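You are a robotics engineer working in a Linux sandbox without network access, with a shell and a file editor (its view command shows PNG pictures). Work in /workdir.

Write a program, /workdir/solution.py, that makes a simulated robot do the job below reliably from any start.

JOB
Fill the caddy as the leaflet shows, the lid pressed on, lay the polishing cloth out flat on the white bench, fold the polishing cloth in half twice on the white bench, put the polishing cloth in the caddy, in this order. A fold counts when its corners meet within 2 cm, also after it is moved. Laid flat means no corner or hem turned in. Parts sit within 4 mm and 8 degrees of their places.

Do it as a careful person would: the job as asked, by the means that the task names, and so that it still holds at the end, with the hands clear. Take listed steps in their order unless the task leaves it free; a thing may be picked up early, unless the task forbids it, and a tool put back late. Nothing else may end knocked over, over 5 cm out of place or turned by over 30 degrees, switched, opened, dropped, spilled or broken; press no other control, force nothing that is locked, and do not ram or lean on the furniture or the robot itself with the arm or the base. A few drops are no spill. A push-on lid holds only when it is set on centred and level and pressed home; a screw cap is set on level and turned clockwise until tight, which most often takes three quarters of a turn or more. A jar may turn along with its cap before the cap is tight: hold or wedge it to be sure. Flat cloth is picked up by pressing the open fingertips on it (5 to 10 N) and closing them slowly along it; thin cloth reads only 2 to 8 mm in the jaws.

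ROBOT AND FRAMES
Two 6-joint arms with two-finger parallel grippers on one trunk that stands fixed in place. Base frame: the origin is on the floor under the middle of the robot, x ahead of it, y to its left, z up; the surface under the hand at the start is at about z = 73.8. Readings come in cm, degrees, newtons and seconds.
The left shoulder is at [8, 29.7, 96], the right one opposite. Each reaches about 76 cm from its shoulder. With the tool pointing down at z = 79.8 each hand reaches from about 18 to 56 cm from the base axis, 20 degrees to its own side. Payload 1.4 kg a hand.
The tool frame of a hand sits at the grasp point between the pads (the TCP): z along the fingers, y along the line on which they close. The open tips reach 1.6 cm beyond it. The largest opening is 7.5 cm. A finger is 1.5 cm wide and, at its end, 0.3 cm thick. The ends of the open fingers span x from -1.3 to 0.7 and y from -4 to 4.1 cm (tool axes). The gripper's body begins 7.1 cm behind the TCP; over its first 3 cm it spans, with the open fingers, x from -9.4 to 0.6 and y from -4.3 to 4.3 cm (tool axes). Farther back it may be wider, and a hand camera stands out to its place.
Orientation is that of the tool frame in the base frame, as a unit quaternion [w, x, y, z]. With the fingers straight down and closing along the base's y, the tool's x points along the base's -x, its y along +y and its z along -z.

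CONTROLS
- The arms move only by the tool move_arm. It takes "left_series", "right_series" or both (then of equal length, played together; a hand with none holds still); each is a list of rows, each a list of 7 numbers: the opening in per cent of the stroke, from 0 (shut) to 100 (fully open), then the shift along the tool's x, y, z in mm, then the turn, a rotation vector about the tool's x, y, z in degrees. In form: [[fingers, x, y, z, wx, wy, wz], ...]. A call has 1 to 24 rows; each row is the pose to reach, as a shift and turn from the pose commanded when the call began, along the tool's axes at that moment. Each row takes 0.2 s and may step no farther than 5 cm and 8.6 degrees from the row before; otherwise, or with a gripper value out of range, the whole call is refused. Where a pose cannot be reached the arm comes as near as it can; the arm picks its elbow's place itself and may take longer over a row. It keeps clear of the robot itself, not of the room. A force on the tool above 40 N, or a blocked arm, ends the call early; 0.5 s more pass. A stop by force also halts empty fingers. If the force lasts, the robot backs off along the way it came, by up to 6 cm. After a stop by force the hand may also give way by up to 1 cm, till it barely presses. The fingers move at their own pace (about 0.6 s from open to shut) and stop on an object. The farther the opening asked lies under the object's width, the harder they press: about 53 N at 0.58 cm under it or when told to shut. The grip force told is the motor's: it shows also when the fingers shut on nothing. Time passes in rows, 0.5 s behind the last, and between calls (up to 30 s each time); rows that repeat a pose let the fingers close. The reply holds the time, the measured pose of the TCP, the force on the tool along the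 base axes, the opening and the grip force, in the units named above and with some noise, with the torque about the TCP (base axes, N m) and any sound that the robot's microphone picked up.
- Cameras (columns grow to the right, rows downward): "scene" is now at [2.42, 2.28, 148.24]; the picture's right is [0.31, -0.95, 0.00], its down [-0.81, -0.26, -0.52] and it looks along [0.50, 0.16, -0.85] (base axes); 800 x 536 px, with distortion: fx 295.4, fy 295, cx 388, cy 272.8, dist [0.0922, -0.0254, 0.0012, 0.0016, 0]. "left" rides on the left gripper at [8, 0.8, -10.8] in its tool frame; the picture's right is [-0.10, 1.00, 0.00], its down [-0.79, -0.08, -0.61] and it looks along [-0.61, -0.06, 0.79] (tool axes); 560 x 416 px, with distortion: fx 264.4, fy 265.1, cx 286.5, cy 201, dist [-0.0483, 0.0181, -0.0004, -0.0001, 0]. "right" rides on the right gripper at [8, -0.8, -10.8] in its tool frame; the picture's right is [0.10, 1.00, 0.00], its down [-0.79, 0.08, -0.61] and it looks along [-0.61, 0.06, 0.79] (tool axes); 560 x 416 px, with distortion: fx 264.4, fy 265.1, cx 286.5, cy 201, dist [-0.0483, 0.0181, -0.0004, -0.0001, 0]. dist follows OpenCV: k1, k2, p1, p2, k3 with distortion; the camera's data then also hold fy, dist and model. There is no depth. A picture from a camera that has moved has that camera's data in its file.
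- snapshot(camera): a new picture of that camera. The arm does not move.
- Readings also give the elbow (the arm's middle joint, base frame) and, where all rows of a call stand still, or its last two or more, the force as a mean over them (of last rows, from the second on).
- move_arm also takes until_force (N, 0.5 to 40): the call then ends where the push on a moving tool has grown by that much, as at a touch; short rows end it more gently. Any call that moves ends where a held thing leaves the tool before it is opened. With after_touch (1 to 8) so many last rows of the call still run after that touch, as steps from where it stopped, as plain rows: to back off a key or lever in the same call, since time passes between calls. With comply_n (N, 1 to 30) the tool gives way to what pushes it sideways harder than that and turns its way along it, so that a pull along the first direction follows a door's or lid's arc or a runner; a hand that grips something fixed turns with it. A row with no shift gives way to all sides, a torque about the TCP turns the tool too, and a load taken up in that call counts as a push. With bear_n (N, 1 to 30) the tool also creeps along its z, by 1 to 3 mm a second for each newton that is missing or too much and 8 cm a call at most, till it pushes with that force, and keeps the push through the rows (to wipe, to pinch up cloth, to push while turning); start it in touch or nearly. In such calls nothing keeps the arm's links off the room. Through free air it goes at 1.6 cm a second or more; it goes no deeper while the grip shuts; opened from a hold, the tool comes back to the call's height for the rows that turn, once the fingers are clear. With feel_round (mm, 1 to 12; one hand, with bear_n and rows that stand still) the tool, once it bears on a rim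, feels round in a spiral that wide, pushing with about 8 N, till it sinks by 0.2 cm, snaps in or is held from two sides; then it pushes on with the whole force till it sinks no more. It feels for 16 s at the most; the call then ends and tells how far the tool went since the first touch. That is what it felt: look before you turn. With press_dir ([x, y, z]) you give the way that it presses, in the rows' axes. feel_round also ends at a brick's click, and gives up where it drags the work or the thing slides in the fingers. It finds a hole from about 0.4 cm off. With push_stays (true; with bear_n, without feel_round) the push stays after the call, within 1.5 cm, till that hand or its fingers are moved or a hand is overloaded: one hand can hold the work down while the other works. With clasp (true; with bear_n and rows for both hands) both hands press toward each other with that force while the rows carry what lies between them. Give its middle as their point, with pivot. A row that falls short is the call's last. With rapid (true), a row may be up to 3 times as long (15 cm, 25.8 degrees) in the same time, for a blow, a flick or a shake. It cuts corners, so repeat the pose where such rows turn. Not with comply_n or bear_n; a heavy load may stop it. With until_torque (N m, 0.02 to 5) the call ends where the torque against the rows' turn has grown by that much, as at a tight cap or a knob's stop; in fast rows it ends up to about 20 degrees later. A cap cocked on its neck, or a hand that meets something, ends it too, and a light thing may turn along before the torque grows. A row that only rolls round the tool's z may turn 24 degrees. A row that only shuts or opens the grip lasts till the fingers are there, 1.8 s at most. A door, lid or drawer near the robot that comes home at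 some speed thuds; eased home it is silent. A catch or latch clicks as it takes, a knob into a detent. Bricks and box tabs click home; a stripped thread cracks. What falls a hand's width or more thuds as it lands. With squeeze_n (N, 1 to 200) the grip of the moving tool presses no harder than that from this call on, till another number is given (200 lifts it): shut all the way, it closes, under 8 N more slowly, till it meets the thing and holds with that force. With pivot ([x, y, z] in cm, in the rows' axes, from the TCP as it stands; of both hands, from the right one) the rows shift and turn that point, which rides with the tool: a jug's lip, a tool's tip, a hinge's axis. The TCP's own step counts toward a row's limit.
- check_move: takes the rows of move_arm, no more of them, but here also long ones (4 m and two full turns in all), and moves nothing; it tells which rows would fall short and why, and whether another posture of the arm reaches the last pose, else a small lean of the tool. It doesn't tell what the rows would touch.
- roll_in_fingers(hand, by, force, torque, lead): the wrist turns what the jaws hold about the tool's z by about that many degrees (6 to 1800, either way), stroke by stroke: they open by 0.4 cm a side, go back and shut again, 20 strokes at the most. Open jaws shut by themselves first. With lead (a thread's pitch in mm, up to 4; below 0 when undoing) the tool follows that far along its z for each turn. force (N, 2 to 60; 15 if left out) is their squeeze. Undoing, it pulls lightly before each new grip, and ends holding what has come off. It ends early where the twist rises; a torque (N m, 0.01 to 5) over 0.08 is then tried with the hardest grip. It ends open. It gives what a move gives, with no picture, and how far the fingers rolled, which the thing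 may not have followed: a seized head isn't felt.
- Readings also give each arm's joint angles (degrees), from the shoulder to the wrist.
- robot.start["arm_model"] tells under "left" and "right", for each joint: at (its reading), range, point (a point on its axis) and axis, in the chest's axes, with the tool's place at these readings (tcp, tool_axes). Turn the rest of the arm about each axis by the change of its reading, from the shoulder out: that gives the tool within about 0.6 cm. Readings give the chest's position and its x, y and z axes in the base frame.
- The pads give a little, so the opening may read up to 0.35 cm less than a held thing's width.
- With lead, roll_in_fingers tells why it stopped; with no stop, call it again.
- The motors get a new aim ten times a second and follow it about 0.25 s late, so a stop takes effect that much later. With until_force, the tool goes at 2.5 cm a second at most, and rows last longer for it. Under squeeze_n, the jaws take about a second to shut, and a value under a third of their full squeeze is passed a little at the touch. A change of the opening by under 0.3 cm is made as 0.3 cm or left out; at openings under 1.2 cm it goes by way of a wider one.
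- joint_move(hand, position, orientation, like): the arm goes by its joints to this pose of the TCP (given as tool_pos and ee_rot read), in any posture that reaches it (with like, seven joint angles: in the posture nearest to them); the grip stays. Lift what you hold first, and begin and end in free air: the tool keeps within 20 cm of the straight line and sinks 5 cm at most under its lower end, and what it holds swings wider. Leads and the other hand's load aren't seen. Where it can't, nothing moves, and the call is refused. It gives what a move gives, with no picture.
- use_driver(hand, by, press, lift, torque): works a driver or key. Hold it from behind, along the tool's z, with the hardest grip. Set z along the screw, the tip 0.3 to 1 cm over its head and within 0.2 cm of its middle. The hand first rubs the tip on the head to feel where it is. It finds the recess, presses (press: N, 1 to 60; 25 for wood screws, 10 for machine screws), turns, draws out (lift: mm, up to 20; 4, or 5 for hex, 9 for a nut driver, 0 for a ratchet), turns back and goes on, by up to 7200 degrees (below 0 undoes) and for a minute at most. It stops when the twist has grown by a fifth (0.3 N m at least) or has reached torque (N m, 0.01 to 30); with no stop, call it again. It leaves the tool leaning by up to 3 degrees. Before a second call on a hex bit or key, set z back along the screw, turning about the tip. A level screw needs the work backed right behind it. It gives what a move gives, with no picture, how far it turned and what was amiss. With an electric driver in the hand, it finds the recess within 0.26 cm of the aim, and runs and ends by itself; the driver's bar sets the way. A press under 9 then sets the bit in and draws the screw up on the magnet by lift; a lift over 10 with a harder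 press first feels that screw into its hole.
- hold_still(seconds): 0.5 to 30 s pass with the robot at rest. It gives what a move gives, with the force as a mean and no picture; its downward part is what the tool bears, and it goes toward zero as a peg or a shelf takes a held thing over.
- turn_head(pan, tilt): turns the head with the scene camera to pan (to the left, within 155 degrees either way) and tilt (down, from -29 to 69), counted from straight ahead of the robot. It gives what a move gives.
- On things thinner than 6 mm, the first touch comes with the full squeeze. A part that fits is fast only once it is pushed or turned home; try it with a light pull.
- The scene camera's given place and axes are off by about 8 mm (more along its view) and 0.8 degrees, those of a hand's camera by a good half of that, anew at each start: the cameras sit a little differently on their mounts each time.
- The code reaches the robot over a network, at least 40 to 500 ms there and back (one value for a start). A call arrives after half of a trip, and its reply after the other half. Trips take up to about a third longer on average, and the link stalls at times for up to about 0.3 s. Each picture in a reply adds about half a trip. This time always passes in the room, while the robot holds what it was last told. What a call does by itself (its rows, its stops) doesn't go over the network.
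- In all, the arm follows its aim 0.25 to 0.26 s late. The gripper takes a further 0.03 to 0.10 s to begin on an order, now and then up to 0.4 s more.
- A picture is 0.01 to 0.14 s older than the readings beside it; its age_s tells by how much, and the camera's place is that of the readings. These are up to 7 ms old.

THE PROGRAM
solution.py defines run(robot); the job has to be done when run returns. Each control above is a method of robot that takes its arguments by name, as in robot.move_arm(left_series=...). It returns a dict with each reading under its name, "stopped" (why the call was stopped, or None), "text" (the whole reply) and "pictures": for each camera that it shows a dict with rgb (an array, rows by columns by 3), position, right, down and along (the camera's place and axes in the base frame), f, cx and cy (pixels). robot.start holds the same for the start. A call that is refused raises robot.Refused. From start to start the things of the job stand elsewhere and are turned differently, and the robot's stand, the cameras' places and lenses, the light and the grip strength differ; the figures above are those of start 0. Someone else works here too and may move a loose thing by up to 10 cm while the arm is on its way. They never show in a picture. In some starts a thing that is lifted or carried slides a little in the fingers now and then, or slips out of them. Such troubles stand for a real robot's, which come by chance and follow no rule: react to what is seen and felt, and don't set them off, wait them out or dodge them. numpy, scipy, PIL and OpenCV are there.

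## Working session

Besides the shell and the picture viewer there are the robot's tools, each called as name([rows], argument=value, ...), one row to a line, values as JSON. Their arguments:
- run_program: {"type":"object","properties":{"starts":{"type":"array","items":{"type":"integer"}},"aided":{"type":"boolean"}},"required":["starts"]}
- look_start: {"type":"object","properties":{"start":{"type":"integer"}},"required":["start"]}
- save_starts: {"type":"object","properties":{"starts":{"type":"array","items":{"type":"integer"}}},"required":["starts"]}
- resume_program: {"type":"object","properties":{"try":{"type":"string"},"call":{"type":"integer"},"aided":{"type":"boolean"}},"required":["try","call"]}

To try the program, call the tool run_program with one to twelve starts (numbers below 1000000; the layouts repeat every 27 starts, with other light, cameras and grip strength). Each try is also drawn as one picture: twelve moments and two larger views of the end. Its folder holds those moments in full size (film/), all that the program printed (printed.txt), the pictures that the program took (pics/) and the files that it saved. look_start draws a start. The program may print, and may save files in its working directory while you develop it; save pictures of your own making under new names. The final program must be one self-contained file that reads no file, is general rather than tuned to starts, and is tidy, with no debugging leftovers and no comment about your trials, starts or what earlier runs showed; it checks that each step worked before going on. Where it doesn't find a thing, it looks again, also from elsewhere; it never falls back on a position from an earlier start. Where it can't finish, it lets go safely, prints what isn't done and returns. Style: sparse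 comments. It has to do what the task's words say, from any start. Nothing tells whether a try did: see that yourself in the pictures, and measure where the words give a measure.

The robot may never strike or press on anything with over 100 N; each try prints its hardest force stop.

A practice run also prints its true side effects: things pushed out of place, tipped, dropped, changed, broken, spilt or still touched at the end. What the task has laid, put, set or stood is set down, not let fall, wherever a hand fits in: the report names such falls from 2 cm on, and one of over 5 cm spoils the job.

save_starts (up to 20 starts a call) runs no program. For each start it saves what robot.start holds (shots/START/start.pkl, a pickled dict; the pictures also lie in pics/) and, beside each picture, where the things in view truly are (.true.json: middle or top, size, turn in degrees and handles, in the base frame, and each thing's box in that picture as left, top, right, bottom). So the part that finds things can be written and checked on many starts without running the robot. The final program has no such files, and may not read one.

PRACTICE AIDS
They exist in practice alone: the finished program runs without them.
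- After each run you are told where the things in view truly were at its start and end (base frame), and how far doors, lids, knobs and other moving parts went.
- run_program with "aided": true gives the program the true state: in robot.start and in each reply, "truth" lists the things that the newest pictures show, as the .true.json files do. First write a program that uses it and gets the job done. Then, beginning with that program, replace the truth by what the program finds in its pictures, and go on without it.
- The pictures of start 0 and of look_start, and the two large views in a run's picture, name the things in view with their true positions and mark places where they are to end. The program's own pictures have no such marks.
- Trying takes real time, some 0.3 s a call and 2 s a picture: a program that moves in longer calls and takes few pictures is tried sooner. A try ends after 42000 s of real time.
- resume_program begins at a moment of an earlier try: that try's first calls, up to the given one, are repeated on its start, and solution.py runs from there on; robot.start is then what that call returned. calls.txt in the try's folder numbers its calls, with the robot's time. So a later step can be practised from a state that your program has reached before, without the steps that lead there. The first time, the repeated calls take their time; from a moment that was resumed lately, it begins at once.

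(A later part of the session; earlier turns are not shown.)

```bash
cd /workdir; cat dev/hands.py
```

```text
# ---------------------------------------------------------------- pinching and carrying cloth

PINCH_TILTS = (0, 12, -12, 24, 35, -24, 46, -35)
LEAST_GAP = 0.07
MARGIN = 1.1
BANK = 50
WIDE = 7.0
FARTHEST = 80
BENCH_FRICTION = 1.1


def lowest_tip(R):
    """From the TCP to where the shut fingers would touch the bench."""
    tips = FINGER_OUTLINE[2:5] * [1, 0, 1] @ R.T
    weight = np.exp((tips[:, 2].min() - tips[:, 2]) / 0.25)
    return np.r_[(weight @ tips / weight.sum())[:2], tips[:, 2].min()]


def stance_at(point, azimuth, tilt=0.0, bank=0.0):
    return np.r_[point, azimuth, tilt, bank]


def moved(stance, shift):
    return np.r_[stance[:3] + shift, stance[3:]]


def banked(stance, bank):
    return np.r_[stance[:5], bank]


def gone_along(stance, corner, found):
    """The stance, gone along with a corner to where that was found."""
    offset = stance[:3] - corner.point
    point = found.at(offset @ corner.along, offset @ corner.inward)
    return np.r_[point[:2], stance[2], stance[3] + wrap(heading(found.inward) - heading(corner.inward)), stance[4:]]


def drawn_back(stance):
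    """From where the hand's camera has the spot in view."""
    return moved(stance, (UP - toward(stance[3]) * np.tan(np.radians(max(stance[4], 0)))) * 5.5)


def withdrawn(stance, outward):
    return moved(stance, outward * 3.8 + UP * 2.0) * [1, 1, 1, 1, 1, 0.7]


def drag_at(corner):
    """The force with which a fingertip sweeps toward a corner, for each newton that it presses."""
    return BENCH_FRICTION * unit(0.27 * corner.inward - corner.along) - UP


class Sweep(namedtuple("Sweep", "start end aside bite bank short low thickness dislike width pointed hand tilt",
                       defaults=[None, False, None, 0])):
    """A grip that leaves no kink: the lower finger slides along a hem, toward a corner, and gradually under it."""

    def stance(self, corner, along, inward, height, bank):
        point = corner.at(along, inward, height)
        ahead = heading(point - arm_root(self.hand))
        return stance_at(point, ahead + wrap(heading(corner.along) - ahead), self.tilt, bank * corner.spin)

    def opened(self, corner, along, inward, height, bank, gap=WIDE):
        """With the tip of the lower finger at this place."""
        slope = np.radians(bank)
        return self.stance(corner, along, inward + np.cos(slope) * gap / 2, height + np.sin(slope) * (gap / 2 + 0.3), bank)

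    def watching(self, corner):
        return self.stance(corner, *((4, -1) if self.width else (-1, 0)), 0, 0)

    def closing(self, corner, gap):
        rise = 1 - 0.7 * gap / WIDE
        return self.opened(corner.pointed() if self.pointed else corner, self.aside,
                           self.bite * np.sqrt(1 + self.pointed) + 0.3 * rise, rise, self.bank, gap)

    def course(self, corner, bank=15, shares=(0, 0.12, 0.42, 0.75, 1)):
        way = [self.opened(corner, self.start + share * (self.end - self.start), np.interp(share, (0.05, 1), (-0.5, self.bite)),
                           np.interp(share, (0.75, 1), (0, 0.2)), np.interp(share, (0.45, 0.95), (bank, self.bank))) for share in shares]
        return way + [self.closing(corner, WIDE)]

    def holding(self, corner, back, rise, bank):
        """With the held hem over a corner's hem, or some way inward of it and higher."""
        return self.stance(corner.pointed() if self.pointed else corner, self.aside, self.short + back, self.low + rise, bank)


class Pincher(Packer):
    """Works with stances: the fingertips' place, then the tool's azimuth, tilt and bank."""

    def __init__(self, robot):
        super().__init__(robot)
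        self.stance, self.wary = {}, 0.0

    def clash(self, between):
        return 0.4 * max(0, 4 + self.wary - between) ** 2 if between > 1.5 else np.inf

    def reach(self, hand, stance):
        """Joint readings for a stance, and how far the fingers have to lean outward to get there."""
        ahead = heading(stance[:3] - arm_root(hand))
        axes = rot_z(np.clip(stance[3] - ahead, -118, 118)) @ rot_x(stance[5]) @ tool_axes(0, stance[4])

        def leaning(lean):
            R = rot_z(ahead) @ rot_y(-lean) @ axes
            T = pose(R, stance[:3] - lowest_tip(R))
            q = self.solve(hand, T, False)
            slack = np.minimum(q - JOINT_MIN, JOINT_MAX - q)[1:5].min()
            return q, 0.0 if slack > 2.5 else 0.01 + norm((self.world.tool(hand, q) - T)[:3, 3])

        misses = {}
        for lean in range(0, 100, 8):
            q, misses[lean] = leaning(lean)
            if not misses[lean]:
                for less in (4, 2, 1) if lean else ():
                    nearer, miss = leaning(lean - less)
                    q, lean = (q, lean) if miss else (nearer, lean - less)
                return q, lean
        lean = min(misses, key=misses.get)
        return leaning(lean)[0], lean if misses[lean] < 0.1 else np.inf

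    def tips(self, hand):
        tool = self.tool(hand)
        return tool[:3, 3] + lowest_tip(tool[:3, :3])

    def eased(self, hand, stance):
        """The stance, banked away from the robot so that it needs less of a lean."""
        away, best = np.sign(left_of(toward(stance[3])) @ (stance[:3] - arm_root(hand))), (np.inf, stance)
        for change in range(0, 64, 4):
            if change < best[0]:
                trial = banked(stance, stance[5] + away * change)
                best = min(best, (change + 2.5 * self.reach(hand, trial)[1], trial), key=by_score)
        return best[1]

    def strain(self, hand, way, exact):
        """How awkward it is for an arm to pass through these stances, the first ones with no lean. Also gives its balls."""
        qs, cost, inward = [], 0.0, np.sign(way[-1][5]) * left_of(toward(way[-1][3]))
        for stance in [*way, withdrawn(way[-1], -inward)]:
            q, lean = self.reach(hand, stance)
            low = stance[2] < self.world.level + 3.5
            twisted = max(abs(stance[3] - heading(stance[:3] - arm_root(hand))), abs(q[5]) + 2, 100) - 100
            if np.isinf(lean) or (low and twisted > 23) or (len(qs) < exact and lean > 3):
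                return np.inf, None
            qs.append(q)
            cost += (lean / (35 if low else 200)) ** 2 + (twisted / (25 if low else 60)) ** 2
        if way[-1][5]:
            fingers = fk(hand, qs[-2])[:3, 2]
            cost += (max(0, abs(way[-1][5]) - np.degrees(np.arctan2(fingers @ inward, -fingers[2]))) / 12) ** 1.5
        room = self.room(hand, qs, 1.5 if way[-1][5] else 4.0, skip=[OTHER[hand], "cloth"]).min()
        if exact > 1:
            room = min(room, *self.room(hand, qs[:exact], WIDE, skip=[OTHER[hand], "cloth"]))
            cost += self.reach(hand, way[-1])[1] / 5
        if exact:
            hovering = self.reach(hand, drawn_back(way[0]))[0]
            cost += 3 * max(0, -self.room(hand, [hovering], 4.0, skip=[OTHER[hand], "cloth"])[0])
        return (cost + 6 * max(0, 1 + self.wary / 2 - room), [arm_balls(hand, q) for q in qs]) if room > 0.2 else (np.inf, None)

    def choose(self, ways, leeway, pinching=True, flip=0.0, passing=()):
        """Turns each hand within the leeway, and tilts it, so that its way can be gone. Gives (cost, ways)."""
        found = {}
        for hand, way in ways.items():
            way, found[hand] = np.array(way), []
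            if norm((way[:, :3] - arm_root(hand)) * LEVEL).max() > FARTHEST:
                return np.inf, None
            roll = way[0, 3] - heading(way[0, :3] - arm_root(hand))
            trials = [(2 * (off / leeway) ** 2 + ((tilt - way[0, 4]) / 45) ** 2 + flip * turn / 180 + (BANK - bank) / 9, off, turn, tilt, bank)
                      for off in np.linspace(-leeway, leeway, 9 if leeway > 30 else 5) for turn in (0, 180)[:1 + pinching]
                      for tilt in PINCH_TILTS for bank in (BANK, 40, 30, 15)[:4 if way[-1, 5] else 1]]
            for cost, off, turn, tilt, bank in sorted(trials):
                azimuths = way[:, 3] + (wrap(roll + off + turn) - roll if pinching else off)
                banks = np.r_[way[0, 5], np.clip(way[1:, 5], -bank, bank)] * (-1 if turn else 1)
                trial = np.c_[way[:, :3], azimuths, [tilt] * len(way), banks]
                strain, balls = self.strain(hand, trial, pinching)
                strain += max([self.clash(apart(balls[0], other)) for other in passing if balls], default=0)
                if strain < np.inf:
                    found[hand].append((cost + strain, {hand: trial}, balls))
                if len(found[hand]) >= (4 if passing else 16 * len(ways)):
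                    break
            if not found[hand]:
                return np.inf, None
        if len(ways) == 1:
            return min(found[hand], key=by_score)[:2]
        best = (np.inf, None)
        for a, b in sorted(itertools.product(*found.values()), key=lambda pair: pair[0][0] + pair[1][0]):
            if a[0] + b[0] < best[0]:
                best = min(best, (a[0] + b[0] + self.clash(min(map(apart, a[2], b[2]))), {**a[1], **b[1]}), key=by_score)
        return best

    def carry(self, ways, step=2.0, free=False):
        """Takes the hands together through their stances."""
        rows = {hand: [] for hand in ways}
        for goals in zip(*ways.values()):
            changes = np.array([goal - self.stance[hand] for hand, goal in zip(ways, goals)])
            count = int(max(norm(changes[:, :3]).max() / step, np.abs(changes[:, 3:]).max() / 6)) + 1
            for hand, goal in zip(ways, goals):
                between = np.linspace(self.stance[hand], goal, count + 1)[1:]
                rows[hand] += [(self.reach(hand, stance)[0], self.grip[hand]) for stance in between]
                self.stance[hand] = goal
        for hand, series in rows.items() if free else []:
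            before, (last, grip) = series[-2][0] if len(series) > 1 else self.q[hand], series.pop()
            series += [(before + share * (last - before), grip) for share in (0.45, 0.8, 1)]
        for _ in range(3):
            why = self.follow(rows, free)
            if not why or "left the tool" not in why:
                break
            done = np.argmin(sum(norm(np.array([q for q, _ in rows[hand]]) - self.q[hand]) for hand in ways))
            rows = {hand: series[done:] for hand, series in rows.items()}
        for hand in ways if why else []:
            self.stance[hand] = np.r_[self.tips(hand), self.stance[hand][3:]]
        return why

    def hover(self, hand, stance, opening):
        self.stance[hand] = drawn_back(stance)
        if self.travel(hand, self.reach(hand, self.stance[hand])[0], opening):
            self.wary = min(self.wary + 1.5, 4.5)
            raise Slip(f"the {hand} hand didn't get to the cloth")

    def touch(self, hand, stance, force):
        """Sets the fingertips down and presses on."""
        self.carry({hand: [moved(stance, UP * 3), moved(stance, UP * 1.4)]}, 1.2, free=True)
        dbg("touch", self, hand, self.tips(hand) - self.stance[hand][:3])
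        if norm((self.tips(hand) - stance[:3]) * LEVEL) > 0.2:
            self.carry({hand: [moved(stance, UP * 1.1)]}, free=True)
        self.carry({hand: [stance]}, 0.5)
        for _ in range(3):
            q = self.reach(hand, stance)[0]
            self.play({hand: [(self.pushing(hand, q, -UP * force), self.grip[hand])] * 2})
            sunk = stance[2] - self.tips(hand)[2]
            if sunk < 0.2:
                break
            stance = moved(stance, -UP * sunk)
        dbg("touch", self, hand, self.tips(hand) - self.stance[hand][:3])

    def bear(self, rows, force, **options):
        """Presses on through each hand's rows of (stance, opening)."""
        return self.play({hand: [(self.pushing(hand, self.reach(hand, stance)[0], -UP * force), gap) for stance, gap in series]
                          for hand, series in rows.items()}, **options)

    def pinch(self, stances, inward, grip):
        """The outer finger pushes the cloth's edge up against the inner one; then the jaws shut in the air."""
        def closing(stance, gap):
            return moved(stance, inward * (opening - gap) / 2)

        opening = grip.bite + MARGIN
        for hand, stance in stances.items():
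            self.touch(hand, stance, grip.force)
        for gap in np.linspace(opening, grip.half, 5)[1:]:
            for _ in range(3):
                if not self.bear({hand: [(closing(stance, gap), gap)] * 2 for hand, stance in stances.items()}, grip.force, squeeze_n=8):
                    break
        dbg("half", self, stances)
        stances = {hand: closing(stance, grip.half) for hand, stance in stances.items()}
        self.stance.update(stances)
        self.carry({hand: [moved(stance, (UP + inward * 0.75) * grip.lift)] for hand, stance in stances.items()}, 1.0)
        self.play({hand: [(self.order[hand], 0.0)] * 2 for hand in stances})
        self.carry({hand: [moved(stance, UP * 2 + inward * 1.5)] for hand, stance in stances.items()}, 1.0)
        dbg("pinch", self, stances)

    def climbed(self, hand):
        """How much of the lower finger's end the cloth hides."""
        view, tool, run = self.look(hand), self.tool(hand), np.arange(0, 3.5, 0.1)
        pad = np.c_[0.6 + 0 * run, -np.sign(tool[2, 1]) * (WIDE / 2 + 0.05 + 0.08 * run), 1.55 - run]
        return 0.1 * np.sum(sample(yellowness(view), view.project(apply(tool, pad))) > 0.3)

    def wedging(self, grip, corner):
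        """Near 1, the drag bends the arm down as much as the bench bends it up, and the fingertip jams."""
        q = self.reach(grip.hand, grip.course(corner)[3])[0]
        rise = jacobian(grip.hand, q)[2]
        return 1 + (rise @ self.give(grip.hand, q, drag_at(corner))) / (rise @ self.give(grip.hand, q, UP))

    def sweep(self, grip, corner, bank, press, least):
        hand, start = grip.hand, grip.course(corner, bank)[0]
        self.grip[hand] = WIDE
        self.touch(hand, start, 4)
        corner = corner.shifted(UP * (self.tips(hand)[2] - start[2]))
        shares = np.linspace(0, 1, 22)
        *stroke, end = grip.course(corner, bank, shares)
        push = np.outer(np.interp(shares, (0.75, 1), (press, 0)), drag_at(corner))
        for part in np.array_split(np.arange(len(stroke)), 4 if self.wedging(grip, corner) > 0.5 else 1):
            if self.follow({hand: [(self.reach(hand, stroke[k])[0], WIDE) for k in part]}, False, {hand: push[part]}):
                return
            push += UP * 1.8 * max(0, (self.tips(hand) - stroke[part[-1]][:3]) @ corner.along - 0.8)
            dbg("lag", self, float((self.tips(hand) - stroke[part[-1]][:3]) @ corner.along), self.state[hand + "_wrist_force"][2])
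        self.stance[hand] = stroke[-1]
        self.carry({hand: [end]}, 0.5)
        climbed = self.climbed(hand)
        dbg("tell", self, "under", hand, corner)
        if climbed >= least:
            self.follow({hand: [(self.reach(hand, grip.closing(corner, gap))[0], gap) for gap in np.linspace(WIDE, 1, 13)]}, False)
            self.stance[hand] = grip.closing(corner, 0)
            self.follow({hand: [(self.reach(hand, self.stance[hand])[0], 0.0)] * 3}, False, squeeze_n=8)
            self.jaws(hand, 0.0)
        dbg("sweep", self, hand, bank, self.gap(hand), float(climbed))

    def has_cloth(self, hand):
        return self.grip[hand] == 0 and self.gap(hand) > LEAST_GAP

    def let_go(self, hands, outward, opening=4.0):
        """Opens the jaws and draws them off the cloth's edge."""
        self.play({hand: [(self.order[hand], opening)] * 2 for hand in hands})
        ends = {hand: withdrawn(self.stance[hand], outward) for hand in hands}
        self.carry({hand: [end, np.r_[moved(end, UP * 5 - outward * 2)[:5], 0]] for hand, end in ends.items()}, 1.0)

    def vantage(self, hands, eyes, point, half=0.0, passing=()):
        """Takes a hand's camera to the best of these (cost, place), to see a point and so far to its sides. Gives that hand, if any."""
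        best = (10, None, None)
        for hand, (cost, eye), turn, dip in itertools.product(hands, eyes, (0, 25, -25, 50, -50), (13, 21)):
            ray = unit(point - eye)
            ahead, aside, up = rot_z(-heading(ray) - turn) @ ray
            R = tool_axes(heading(ray) + turn, np.degrees(np.arctan2(ahead, -up)) - dip)
            q = self.solve(hand, pose(R, eye - R @ self.world.mount(hand)[:3, 3])) if abs(aside) < 0.45 and cost < best[0] else None
            room = 0 if q is None else self.room(hand, [q], STROKE, skip=[OTHER[hand], "cloth"])[0]
            if room > 1.5:
                rays = np.linspace(point + np.outer([-1, 0, 1], half * left_of(ray)), eye, 30)
                cost += (1 + half / 2) * max(0, 1.5 - self.distance(rays + UP * (not half), ["cloth"]).min()) + max(0, 3 - room)
                cost += abs(turn) / 100 + (q[5] / 120) ** 2 + np.abs(q - self.q[hand]).max() / 200
                cost += max([self.clash(apart(arm_balls(hand, q), arm_balls(OTHER[hand], other))) for other in passing], default=0)
                best = min(best, (cost, hand, q), key=by_score)
        _, hand, q = best
        dbg("watch", self, best[0])
        if hand:
            self.park([] if passing else [OTHER[hand]], passing=[q])
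            with contextlib.suppress(Blocked):
                return None if self.travel(hand, q, STROKE) else hand

    def make_way(self, ways):
        for hand, way in ways.items() if len(ways) == 1 else []:
            self.park([OTHER[hand]], passing=[self.reach(hand, stance)[0] for stance in way])
```

```bash
cd /workdir; sed -n 1,400p dev/cloth.py
```

```text
# ---------------------------------------------------------------- laying out and folding

TURNED_IN = 1.4
MEET = 1.8
PATIENCE, OVERTIME = 9000, 1500
HANG = {1: 46.0, 2: 37.0}
Pinch = namedtuple("Pinch", "aside short low bank bite force half lift thick")
TIP = Pinch(aside=1.0, short=1.5, low=1.4, bank=0, bite=2.9, force=5, half=1.1, lift=0.6, thick=9)
HEM = Pinch(aside=3.3, short=1.0, low=1.9, bank=BANK, bite=3.0, force=6.5, half=1.4, lift=0.5, thick=0.55)
SINGLE = Sweep(start=11.8, end=2.8, aside=2.8, bite=1.8, bank=36, short=1.35, low=2.1, thickness=0.1, dislike=(0.8, 0, 2.5))
RAISED = SINGLE._replace(start=9.5, dislike=(0.3, 0, 0.7))
DOUBLE = Sweep(start=11.5, end=3.2, aside=3.2, bite=2.1, bank=42, short=2.0, low=2.3, thickness=0.245, dislike=(0.3, 0, 1.8), width=FOLDED)
STACK = DOUBLE._replace(end=2.5, aside=0.0, bite=2.5, bank=45, short=4.7, low=3.0, thickness=0.425, dislike=(3, 0, 1.8), pointed=True)
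SKEW = 1.5
ARC = ((16, 8), (10.5, 7.7), (5.5, 5), (1.8, 1.7), (0, 0))
SWING = ((90, 1.6), (75, 1.8), (60, 1.8), (45, 1.8), (30, 1.7), (15, 1.2), (0, 0))
RAISE = ((-0.5, 0, 45), (1, 6, 25), (5, 15, 0), (5, 26, 0))
TRAIL = ((18, 26, 0), (18.7, 16, 0), (11.5, 12, 10), (4, 5.5, 30), (0, 0, 45))


class Misfold(Trouble):
    """The cloth has to be laid out and folded anew."""


def first_fold(grip, corner, mate, tow, skew=0.0):
    """Up and back, which tows the far hem into reach, and then over onto that hem.

    A slight skew leaves the lower layer the length that it needs to go round the second crease."""
    lift = [grip.holding(corner, *step) for step in ((1.2, 5, 22), (10.4 - tow, 14, 15))]
    mate = mate.swung(skew, mate.at(CLOTH_SIDE / 2, CLOTH_SIDE / 2))
    return lift + [grip.holding(mate, back, rise, 3) for back, rise in ARC]


def second_fold(grip, corner, mate):
    """The loose corners go low round the middle of the loose hems, so that the first crease is never bent on edge."""
    far = grip.aside > FOLDED / 2
    mate = mate.shifted(mate.along * (-0.4 if far else 0.3) + mate.inward * 0.4)
    pivot, way_round = mate.at(FOLDED * far, FOLDED), mate.spin * (-1 if far else 1)
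    lifted = grip.holding(corner, 0.3, 0.6, grip.bank)
    swing = [grip.holding(mate.swung(way_round * angle, pivot), 0.3 * rise, rise, 40) for angle, rise in SWING]
    return [lifted, moved((lifted + swing[0]) / 2, UP * 2.5)] + swing


def stowing(grip, corner, place):
    """The folded cloth is hung up by its four corners and trailed into the tray."""
    return [grip.holding(corner, *step) for step in RAISE] + [grip.holding(place, *step) for step in TRAIL]


class Folder(Pincher):
    def __init__(self, robot):
        super().__init__(robot)
        self.released, self.sides, self.fumbled, self.stale, self.onward = [], [], [], 0, UP
        self.site, self.things, self.untidy, self.dice = None, np.zeros(0), np.inf, np.random.default_rng(0)

    # Seeing

    def overview(self):
        view = self.look()
        for name in ("caddy", "stand"):
            if name not in self.world.on or self.observe(view, name, 0.6) < 0.35:
                self.track(view, name)
        return view

    def see_cloth(self, stowed=False):
        """The cloth's outline on the bench or in the tray, from the head."""
        if self.state["clock"] > PATIENCE + OVERTIME:
            raise Trouble("the cloth wasn't folded in a fair time")
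        zone = self.bench @ pose(p=[-12, 0, CADDY_FLOOR + 0.7 if stowed else 0.1])
        watch = (self.world.place("caddy") @ pose(p=TRAY_MIDDLE), (12, 12)) if stowed else (zone @ pose(p=[0, 16, 0]), (22, 30))
        self.park(watch=plane_grid(*watch, 4).reshape(-1, 3))
        pan, tilt = self.state["head pan, tilt"]
        for turn in (0, 15, -15):
            if turn:
                self.read(self.robot.turn_head(pan=pan + turn, tilt=tilt))
            view = self.overview()
            outline = Outline(view, zone, (27, 49), view.clear)
            if outline.area > 30:
                self.heap = heap_points(view, self.bench, True)
                dbg("cloth", self, outline, self.sides)
                return outline
        raise Trouble("the cloth wasn't found")

    def close_look(self, hand, point):
        view = self.look(hand)
        for name in ("caddy", "stand"):
            if name in self.world.on and self.in_sight(view, name) > 0.7:
                self.observe(view, name, 0.65)
        outline = Outline(view, pose(self.bench[:3, :3], self.grounded(point) + UP * 0.15), (20, 20), ~self.cover(view, "bench"))
        dbg("close", self, view, outline)
        return outline

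    def grounded(self, point):
        return np.r_[point[:2], self.world.level]

    def past_tray(self, points):
        """How far points lie outside the caddy's tray."""
        return np.abs(apply(inv(self.world.place("caddy")), points) - TRAY_MIDDLE)[..., :2].max(-1) - TRAY_HALF

    def crowding(self, points):
        """How badly cloth at these points would lie."""
        inside = apply(inv(self.bench), points)[:, 0].min() + BENCH_HALF[0]
        return (max(0, 4.5 - self.distance(points + UP, ["cloth"]).min()) / 1.5) ** 2 + max(0, 2.5 - inside) ** 2

    def find_site(self):
        """Where to lay the cloth so that it can be folded, even if it comes to lie a little off; x is the way from the robot."""
        def rough(T):
            total = self.crowding(apply(T, square)) + (heading(T[:3, 0]) / 70) ** 2
            for hand in HANDS:
                corners = apply(T, np.array([[-1, SIDE[hand], 0], [1, SIDE[hand], 0]]) * 13.5)
                far = norm((corners - arm_root(hand)) * LEVEL)
                wall = BENCH_HALF[1] - apply(inv(self.bench), corners)[:, 1]
                total += (np.maximum([(far - 50) / 9, (far - 66) / 1.5, (28 - far) / 4, (16 - wall) / 5], 0) ** 2).sum()
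            return total

        def misses(T):
            total = 0
            for hand, corner in zip(HANDS, square_hems(T, CLOTH_SIDE)[3]):
                grips = self.grips_on(SINGLE._replace(hand=hand), corner, lambda grip: [grip.holding(corner, 1, 9, 20)])
                total += min([12] + [cost for cost, *_ in grips])
            return total

        square = plane_grid(pose(), [CLOTH_SIDE / 2] * 2, CLOTH_SIDE / 10).reshape(-1, 3)
        spots = plane_grid(pose(p=[-11, 19, 0]), (8, 12), 2).reshape(-1, 3)
        sites = [self.bench @ pose(rot_z(turn), spot) for spot in spots for turn in range(-30, 111, 10)]
        best = (np.inf,)
        for cost, site in sorted(zip(map(rough, sites), sites), key=by_score)[:200]:
            for share, shift, turn in ((0.5, 0, 0), (0.3, -2.5, -6), (0.3, -2.5, 6), (0.2, 3, 0)):
                cost += share * misses(site @ pose(rot_z(turn), [shift, -turn / 3, 0])) if cost < best[0] else 0
            cost += min(self.plan_first(square_hems(site, CLOTH_SIDE))[0] / 2, 25) if cost + 1 < best[0] else 1
            best = min(best, (cost, site), key=by_score)
        dbg("site", self, *best)
        return best[1]

    # Laying out

    def take(self, stances, find, inward, grip):
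        """Pinches the cloth where a close look shows it to be. Gives the stances used."""
        hands, used, deeper = list(stances), {}, 0.0
        for hand in hands:
            self.hover(hand, stances[hand], grip.bite + MARGIN)
        for _ in range(3):
            for hand in hands:
                used[hand] = find(hand, self.close_look(hand, stances[hand][:3]))
                if used[hand] is None:
                    raise Slip("the cloth wasn't where it had been seen")
            self.pinch({hand: moved(used[hand], inward * deeper) for hand in hands}, inward, grip)
            if not all(map(self.has_cloth, hands)):
                grip = grip._replace(force=grip.force + 2, half=0.7 * grip.half, lift=0.5 * grip.lift)
                deeper += 0.6
            hands = [hand for hand in hands if not self.has_cloth(hand) or self.gap(hand) > grip.thick]
            for hand in hands:
                self.carry({hand: [moved(used[hand], UP * 0.8)]}, 1.0)
                self.jaws(hand, grip.bite + MARGIN)
                self.carry({hand: [drawn_back(used[hand])]})
            for hand in HANDS:
                self.sync(hand)
            if not hands:
                return used
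        raise Slip("the cloth wasn't gripped")

    def take_tip(self, hand, stance, tip):
        def find(_, outline):
            point = outline.tip(tip.point, tip.inward)
            if point is not None:
                return moved(stance, (point - tip.point) * LEVEL)
            return stance if outline.share(stance[:3] + BALL) > 0.3 or self.past_tray(tip.point) < 2 else None

        stance = banked(stance, 4 * left_of(toward(stance[3])) @ tip.inward)
        self.take({hand: stance}, find, tip.inward, TIP)

    def take_hem(self, ways, corners):
        def find(hand, outline):
            found = outline.corner(corners[hand])
            dbg("corner", self, outline, corners[hand], found)
            return found and gone_along(ways[hand][0], corners[hand], found)

        self.take({hand: way[0] for hand, way in ways.items()}, find, corners["left"].inward, HEM)

    def tip_stances(self, tips):
        """For pinching tips of the cloth. Two hands close across the line between them."""
        between, stances = np.mean([tip.point for tip in tips.values()], 0), {}
        for hand, tip in tips.items():
            along = unit(between - tip.point) if len(tips) == 2 else tip.inward
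            bite = tip.inward * 0.8 + along * 0.9 if tip.square > 0.3 and len(tips) == 2 else tip.inward * 1.7
            point = self.grounded(tip.point + bite)
            stances[hand] = stance_at(point + UP * CADDY_FLOOR * (self.past_tray(point) < 0), heading(along))
        return stances

    def lift_ways(self, starts, middle):
        """Ways from these stances up to over the site, and down again there."""
        between = np.mean([start[:3] for start in starts.values()], 0)
        turn = wrap(heading(self.site[:3, 1]) - heading(starts["left"][:3] - between)) if len(starts) == 2 else 0.0
        stages = ((between, 0, 0), (0.5 * (between + middle), 20, 0.3),
                  (self.site[:3, 3], HANG[len(starts)], 1), (self.site[:3, 3], 1, 1))
        return {hand: [stance_at(self.grounded(at) + UP * height + rot_z(share * turn) @ (start[:3] - between), start[3] + share * turn)
                       for at, height, share in stages] for hand, start in starts.items()}

    def hem_ways(self, outline, corners):
        """For lifting the cloth by a hem, clear of any corner that is turned in."""
        starts = {}
        for hand, corner in corners.items():
            point = corner.at(max(HEM.aside, 1.4 * outline.lack(corner) + 2.2), (HEM.bite - MARGIN) / 2)
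            starts[hand] = stance_at(self.grounded(point), heading(corner.along), bank=4 * corner.spin)
        return self.choose(self.lift_ways(starts, outline.points.mean(0)), 24, flip=0.5)

    def best_hold(self, outline, luck):
        """What to lift the cloth by: best of all a straight, smooth hem, else tips."""
        tips = [tip for tip in outline.vertices() if apply(inv(self.bench), tip.point + tip.inward * 1.9)[0] > 0.5 - BENCH_HALF[0]]
        worth, middle = {}, outline.points.mean(0)
        for tip in tips:
            before = [square for point, square in self.released if norm((point - tip.point) * LEVEL) < 7]
            tip.square = max([tip.square] + [0.6 * square for square in before])
            worth[tip] = min(tip.square, 0.6) - (0.3 + 0.4 * self.stale) * bool(before) + luck()
        holds = [(worth[tip] - 0.6, {hand: tip}) for tip in tips for hand in HANDS]
        for a, b in itertools.permutations(tips, 2):
            span, bulge = norm(a.point - b.point) / CLOTH_SIDE, outline.bulge(a, b)
            hem = min(span, 1) * (0.5 + min(max(a.square, b.square), 0.6)) / (1 + (bulge / 1.5) ** 2)
            if span > 0.4:
                holds.append((worth[a] + worth[b] + (hem if span < 1.07 else -1.0), {"left": a, "right": b}))
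        hems = outline.hems() if outline.area > 0.7 * CLOTH_SIDE ** 2 and self.stale % 3 < 2 else []
        for a, b in hems:
            lacks = outline.lack(a), outline.lack(b)
            if 0.92 < norm(a.point - b.point) / CLOTH_SIDE < 1.07 and outline.stray(a, b) < 1.0 and max(lacks) < 3.6:
                value = 4.2 - outline.ruffle(a, b) / min(outline.ruffle(*ends) for ends in hems) - 0.12 * sum(lacks) + luck()
                holds += [(value, dict(zip(HANDS, ends))) for ends in ((a, b), (b, a))]
        best = (-np.inf, None, None)
        for value, hold in sorted(holds, key=lambda entry: -entry[0]):
            if value > best[0]:
                if isinstance(hold.get("left"), Corner):
                    cost, ways = self.hem_ways(outline, hold)
                else:
                    cost, ways = self.choose(self.lift_ways(self.tip_stances(hold), middle), 80, flip=0.5)
                dbg("hold", self, value, cost, hold)
                if value - 0.25 * cost > best[0]:
                    best = (value - 0.25 * cost, hold, ways)
        if best[1] is None:
            raise Trouble("no hand reaches the cloth")
        return best[1:]

    def span(self):
        return norm(self.stance["left"][:3] - self.stance["right"][:3])

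    def stretch(self):
        """Moves the hands apart till the cloth holds them back."""
        def spans():
            return self.span(), norm(self.tips("left") - self.tips("right"))

        def widen(by):
            self.carry({hand: [moved(self.stance[hand], self.site[:3, 1] * SIDE[hand] * by / 2)] for hand in HANDS})

        asked, got = spans()
        while asked - got < 1.7 and got < 41 and all(map(self.has_cloth, HANDS)):
            widen(1.6)
            asked, got = spans()
        dbg("stretch", self, asked, got)
        widen(got + 0.7 - asked)

    def plan_trail(self, turns, runs, half, grip, ending):
        """The best way to lower the hanging cloth while drawing it along, so that it trails out flat.

        Gives the ways, which go on as the ending says, and the corner that will lie behind each hand."""
        hands = [hand for hand in HANDS if self.has_cloth(hand)]
        across, trials = self.site[:3, 1], []
        drop = HANG[len(hands)] - 10
        for turn, aside, run, drag in itertools.product(turns, (0, 3, -3, 6, -6), runs, (12, 8, 4)):
            way = rot_z(turn) @ self.site[:3, 0]
            middle = self.site[:3, 3] + way * run + across * aside
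            strip = plane_grid(pose(rot_z(heading(way)), middle), half, 1)
            cost = self.crowding(strip.reshape(-1, 3)) + max(0, 2 - self.distance(strip[0] - way * drag + UP, ["cloth"]).min())
            cost += (aside / 4) ** 2 + (3 * run / np.ptp(runs)) ** 2 - 2 * abs(way @ across) - drag / 2
            trials.append((cost, way, middle - way * half[0], drag))
        best = (np.inf,)
        for cost, way, hem, drag in sorted(trials, key=by_score):
            if cost + 3 < best[0]:
                ways, corners = {}, {}
                for hand in hands:
                    out = across * SIDE[hand] * (len(hands) - 1)
                    corners[hand] = Corner(hem + out * half[1], -out, way)
                    azimuth, tilt = self.stance[hand][3:5]
                    azimuth += wrap(heading(way) + 90 - azimuth, 180)
                    ways[hand] = [stance_at(corners[hand].at(grip.aside, x, drop + z), azimuth, tilt) for x, z in ((-drag, 2), (4, -2.7))]
                    ways[hand] += ending(corners[hand], azimuth)
                strain, ways = self.choose(ways, 24 if grip.bank else 80, pinching=False)
                best = min(best, (cost + strain, ways, corners), key=by_score)
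        if np.isinf(best[0]):
            raise Slip("there is no way to lay the cloth")
        dbg("lay", self, *best[:2])
        return best[1:]

    def settle(self, ways):
        """Goes to the start of the ways and lets the hanging cloth swing out."""
        self.carry({hand: way[:1] for hand, way in ways.items()}, 1.2, free=True)
        self.read(self.robot.hold_still(seconds=2.5))

    def onto(self, corner, grip, azimuth, course):
        """The way on which a held hem comes down onto a corner, with the fingers pointing ever more toward the cloth."""
        azimuth += wrap(heading(corner.inward) + 90 - azimuth, 180)
        bank = grip.bank * np.sign(left_of(toward(azimuth)) @ corner.inward)
        return [stance_at(corner.at(grip.aside, grip.short + back, grip.low + z), azimuth, bank=bank * share) for back, z, share in course]

    def lay(self, hands, turns, grip):
        def ending(corner, azimuth):
            return self.onto(Corner(corner.at(0, length), corner.along, -corner.inward), grip, azimuth, ((6, 3.5, 0.7), (0, 0, 1)))

        length = HANG[len(hands)] - 7
        width = self.span() + 2 * grip.aside if len(hands) == 2 else 12.0
        ways, corners = self.plan_trail(turns, range(-6, 9, 3), (length / 2, width / 2), grip, ending)
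        self.settle(ways)
        self.carry({hand: way[1:] for hand, way in ways.items()})
        self.let_go(hands, corners[hands[0]].inward)
        return {hand: way[-1, :3] for hand, way in ways.items()}

    def spread(self, outline, luck):
        """Lifts the cloth by one or two tips and lays it down again, more open and with its other side up."""
        hold, ways = self.best_hold(outline, luck)
        by_hem = isinstance(hold.get("left"), Corner)
        squares = {hand: 0.6 if by_hem else tip.square for hand, tip in hold.items()}
        self.released = [(tip.point, 0.0) for tip in hold.values()]
        if by_hem:
            self.take_hem(ways, hold)
        for hand in [] if by_hem else sorted(hold, key=lambda hand: -squares[hand]):
            self.take_tip(hand, ways[hand][0], hold[hand])
        self.carry({hand: way[1:3] for hand, way in ways.items()})
        if len(hold) == 2:
            self.stretch()
        hands = [hand for hand in hold if self.has_cloth(hand)]
        if not hands:
            raise Slip("the cloth has slipped")
        self.park([hand for hand in hold if hand not in hands])
        if len(hands) == 2 and outline.area > 0.45 * CLOTH_SIDE ** 2:
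            a, b = hold["left"].point, hold["right"].point
            behind = (outline.points.mean(0) - a) @ left_of(a - b) > 0
            ends = self.lay(hands, [180 * behind], HEM if by_hem else TIP)
        else:
            ends = self.lay(hands, range(0, 360, 180 if len(hands) == 2 else 30), TIP)
        self.released = [(ends[hand], squares[hand]) for hand in hands]

    def skim(self, hand, stance, outward):
        """Opens the jaws on the cloth: one finger pins it, while the other skims outward over it."""
        gaps = np.linspace(self.grip[hand], STROKE, 12)[1:]
        clear = self.distance(stance[:3] + UP + np.outer(1.1 * gaps, outward), ["cloth"]) > 1.3
        gaps = gaps[:max(4, np.argmin([*clear, False]))]
        self.touch(hand, stance, 6)
        self.bear({hand: [(moved(self.stance[hand], outward * 0.6 * gap), gap) for gap in gaps]}, 6)
        self.stance[hand] = moved(stance, outward * 0.6 * gaps[-1])
        self.carry({hand: [moved(self.stance[hand], UP * 4), drawn_back(stance)]})

    def smooth(self, corner, lack):
        """Looks closely at a corner and strokes it open if need be."""
        start = stance_at(self.grounded(corner.point + corner.diagonal * 5), heading(corner.diagonal) + 90)
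        _, ways = min((self.choose({hand: [start]}, 28, flip=0.5) for hand in HANDS), key=by_score)
        dbg("lay", self, _, ways)
        if not ways:
            return
        (hand, (start,)), = ways.items()
        start[5] = -3 * np.sign(left_of(toward(start[3])) @ corner.diagonal)
        outward = np.sign(start[5]) * left_of(toward(start[3]))
        self.make_way(ways)
        self.hover(hand, start, 0.5)
        for run, aside in ((min(2.4 * lack + 2, 8.5), 0), (5, 0.5), (4.5, -0.5)) if lack > TURNED_IN else ((4.5, 0),):
            outline = self.close_look(hand, corner.point)
            found = outline.corner(corner) or corner
            dbg("corner", self, outline, corner, found); dbg("lack", self, float(outline.lack(found)))
            if not 0.7 < outline.lack(found) < lack + 2:
                break
            start[:3] = self.grounded(found.at(0.7 + aside, 0.7 - aside) - outward * (run - 1))
            self.skim(hand, start, outward)
            self.jaws(hand, 0.5)

    def shove(self, ways):
        """Presses the open fingers on the cloth and slides it along."""
        self.make_way(ways)
        rows, pushes = {}, {}
        for hand, way in ways.items():
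            self.hover(hand, way[0], STROKE)
        for hand, way in ways.items():
            self.touch(hand, way[0], 4)
            rise, run = UP * (self.tips(hand)[2] - way[0, 2]), way[-1, :3] - way[0, :3]
            rows[hand] = [(self.reach(hand, moved(stance, rise))[0], STROKE) for stance in np.linspace(way[0], way[-1], 36)]
            pushes[hand], self.stance[hand] = 3 * run / max(norm(run), 3) - 4 * UP, way[-1]
        self.follow(rows, False, pushes)
        dbg("shoved", self, [self.tips(hand) - way[-1, :3] for hand, way in ways.items()])
        self.carry({hand: [drawn_back(way[-1])] for hand, way in ways.items()})

    def slide(self, start, goal, spots):
        """Slides the cloth to another pose, with the hands on a spot and its mirror image. Gives whether they could."""
        trials = [{hand: np.linspace(*[stance_at(self.grounded(apply(T, [x, y * SIDE[hand], 0])), heading(T[:3, 0])) for T in (start, goal)], 3)
                   for hand in HANDS} for x, y in spots]
        _, ways = min((self.choose(trial, 80, flip=2) for trial in trials), key=by_score)
        dbg("lay", self, _, ways); dbg("align", self, float(heading(start[:3, 0]) - heading(goal[:3, 0])), start[:2, 3] - goal[:2, 3])
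        if ways:
            self.shove(ways)
        return bool(ways)

    def slide_to_site(self, outline):
        """Draws the spread cloth onto the site by its leading side, if it is easier to fold there. Gives its outline."""
        hems, site = outline.hems(), self.site
        if self.plan_first(hems)[0] < self.plan_first(square_hems(site, CLOTH_SIDE))[0] + 2.5:
```

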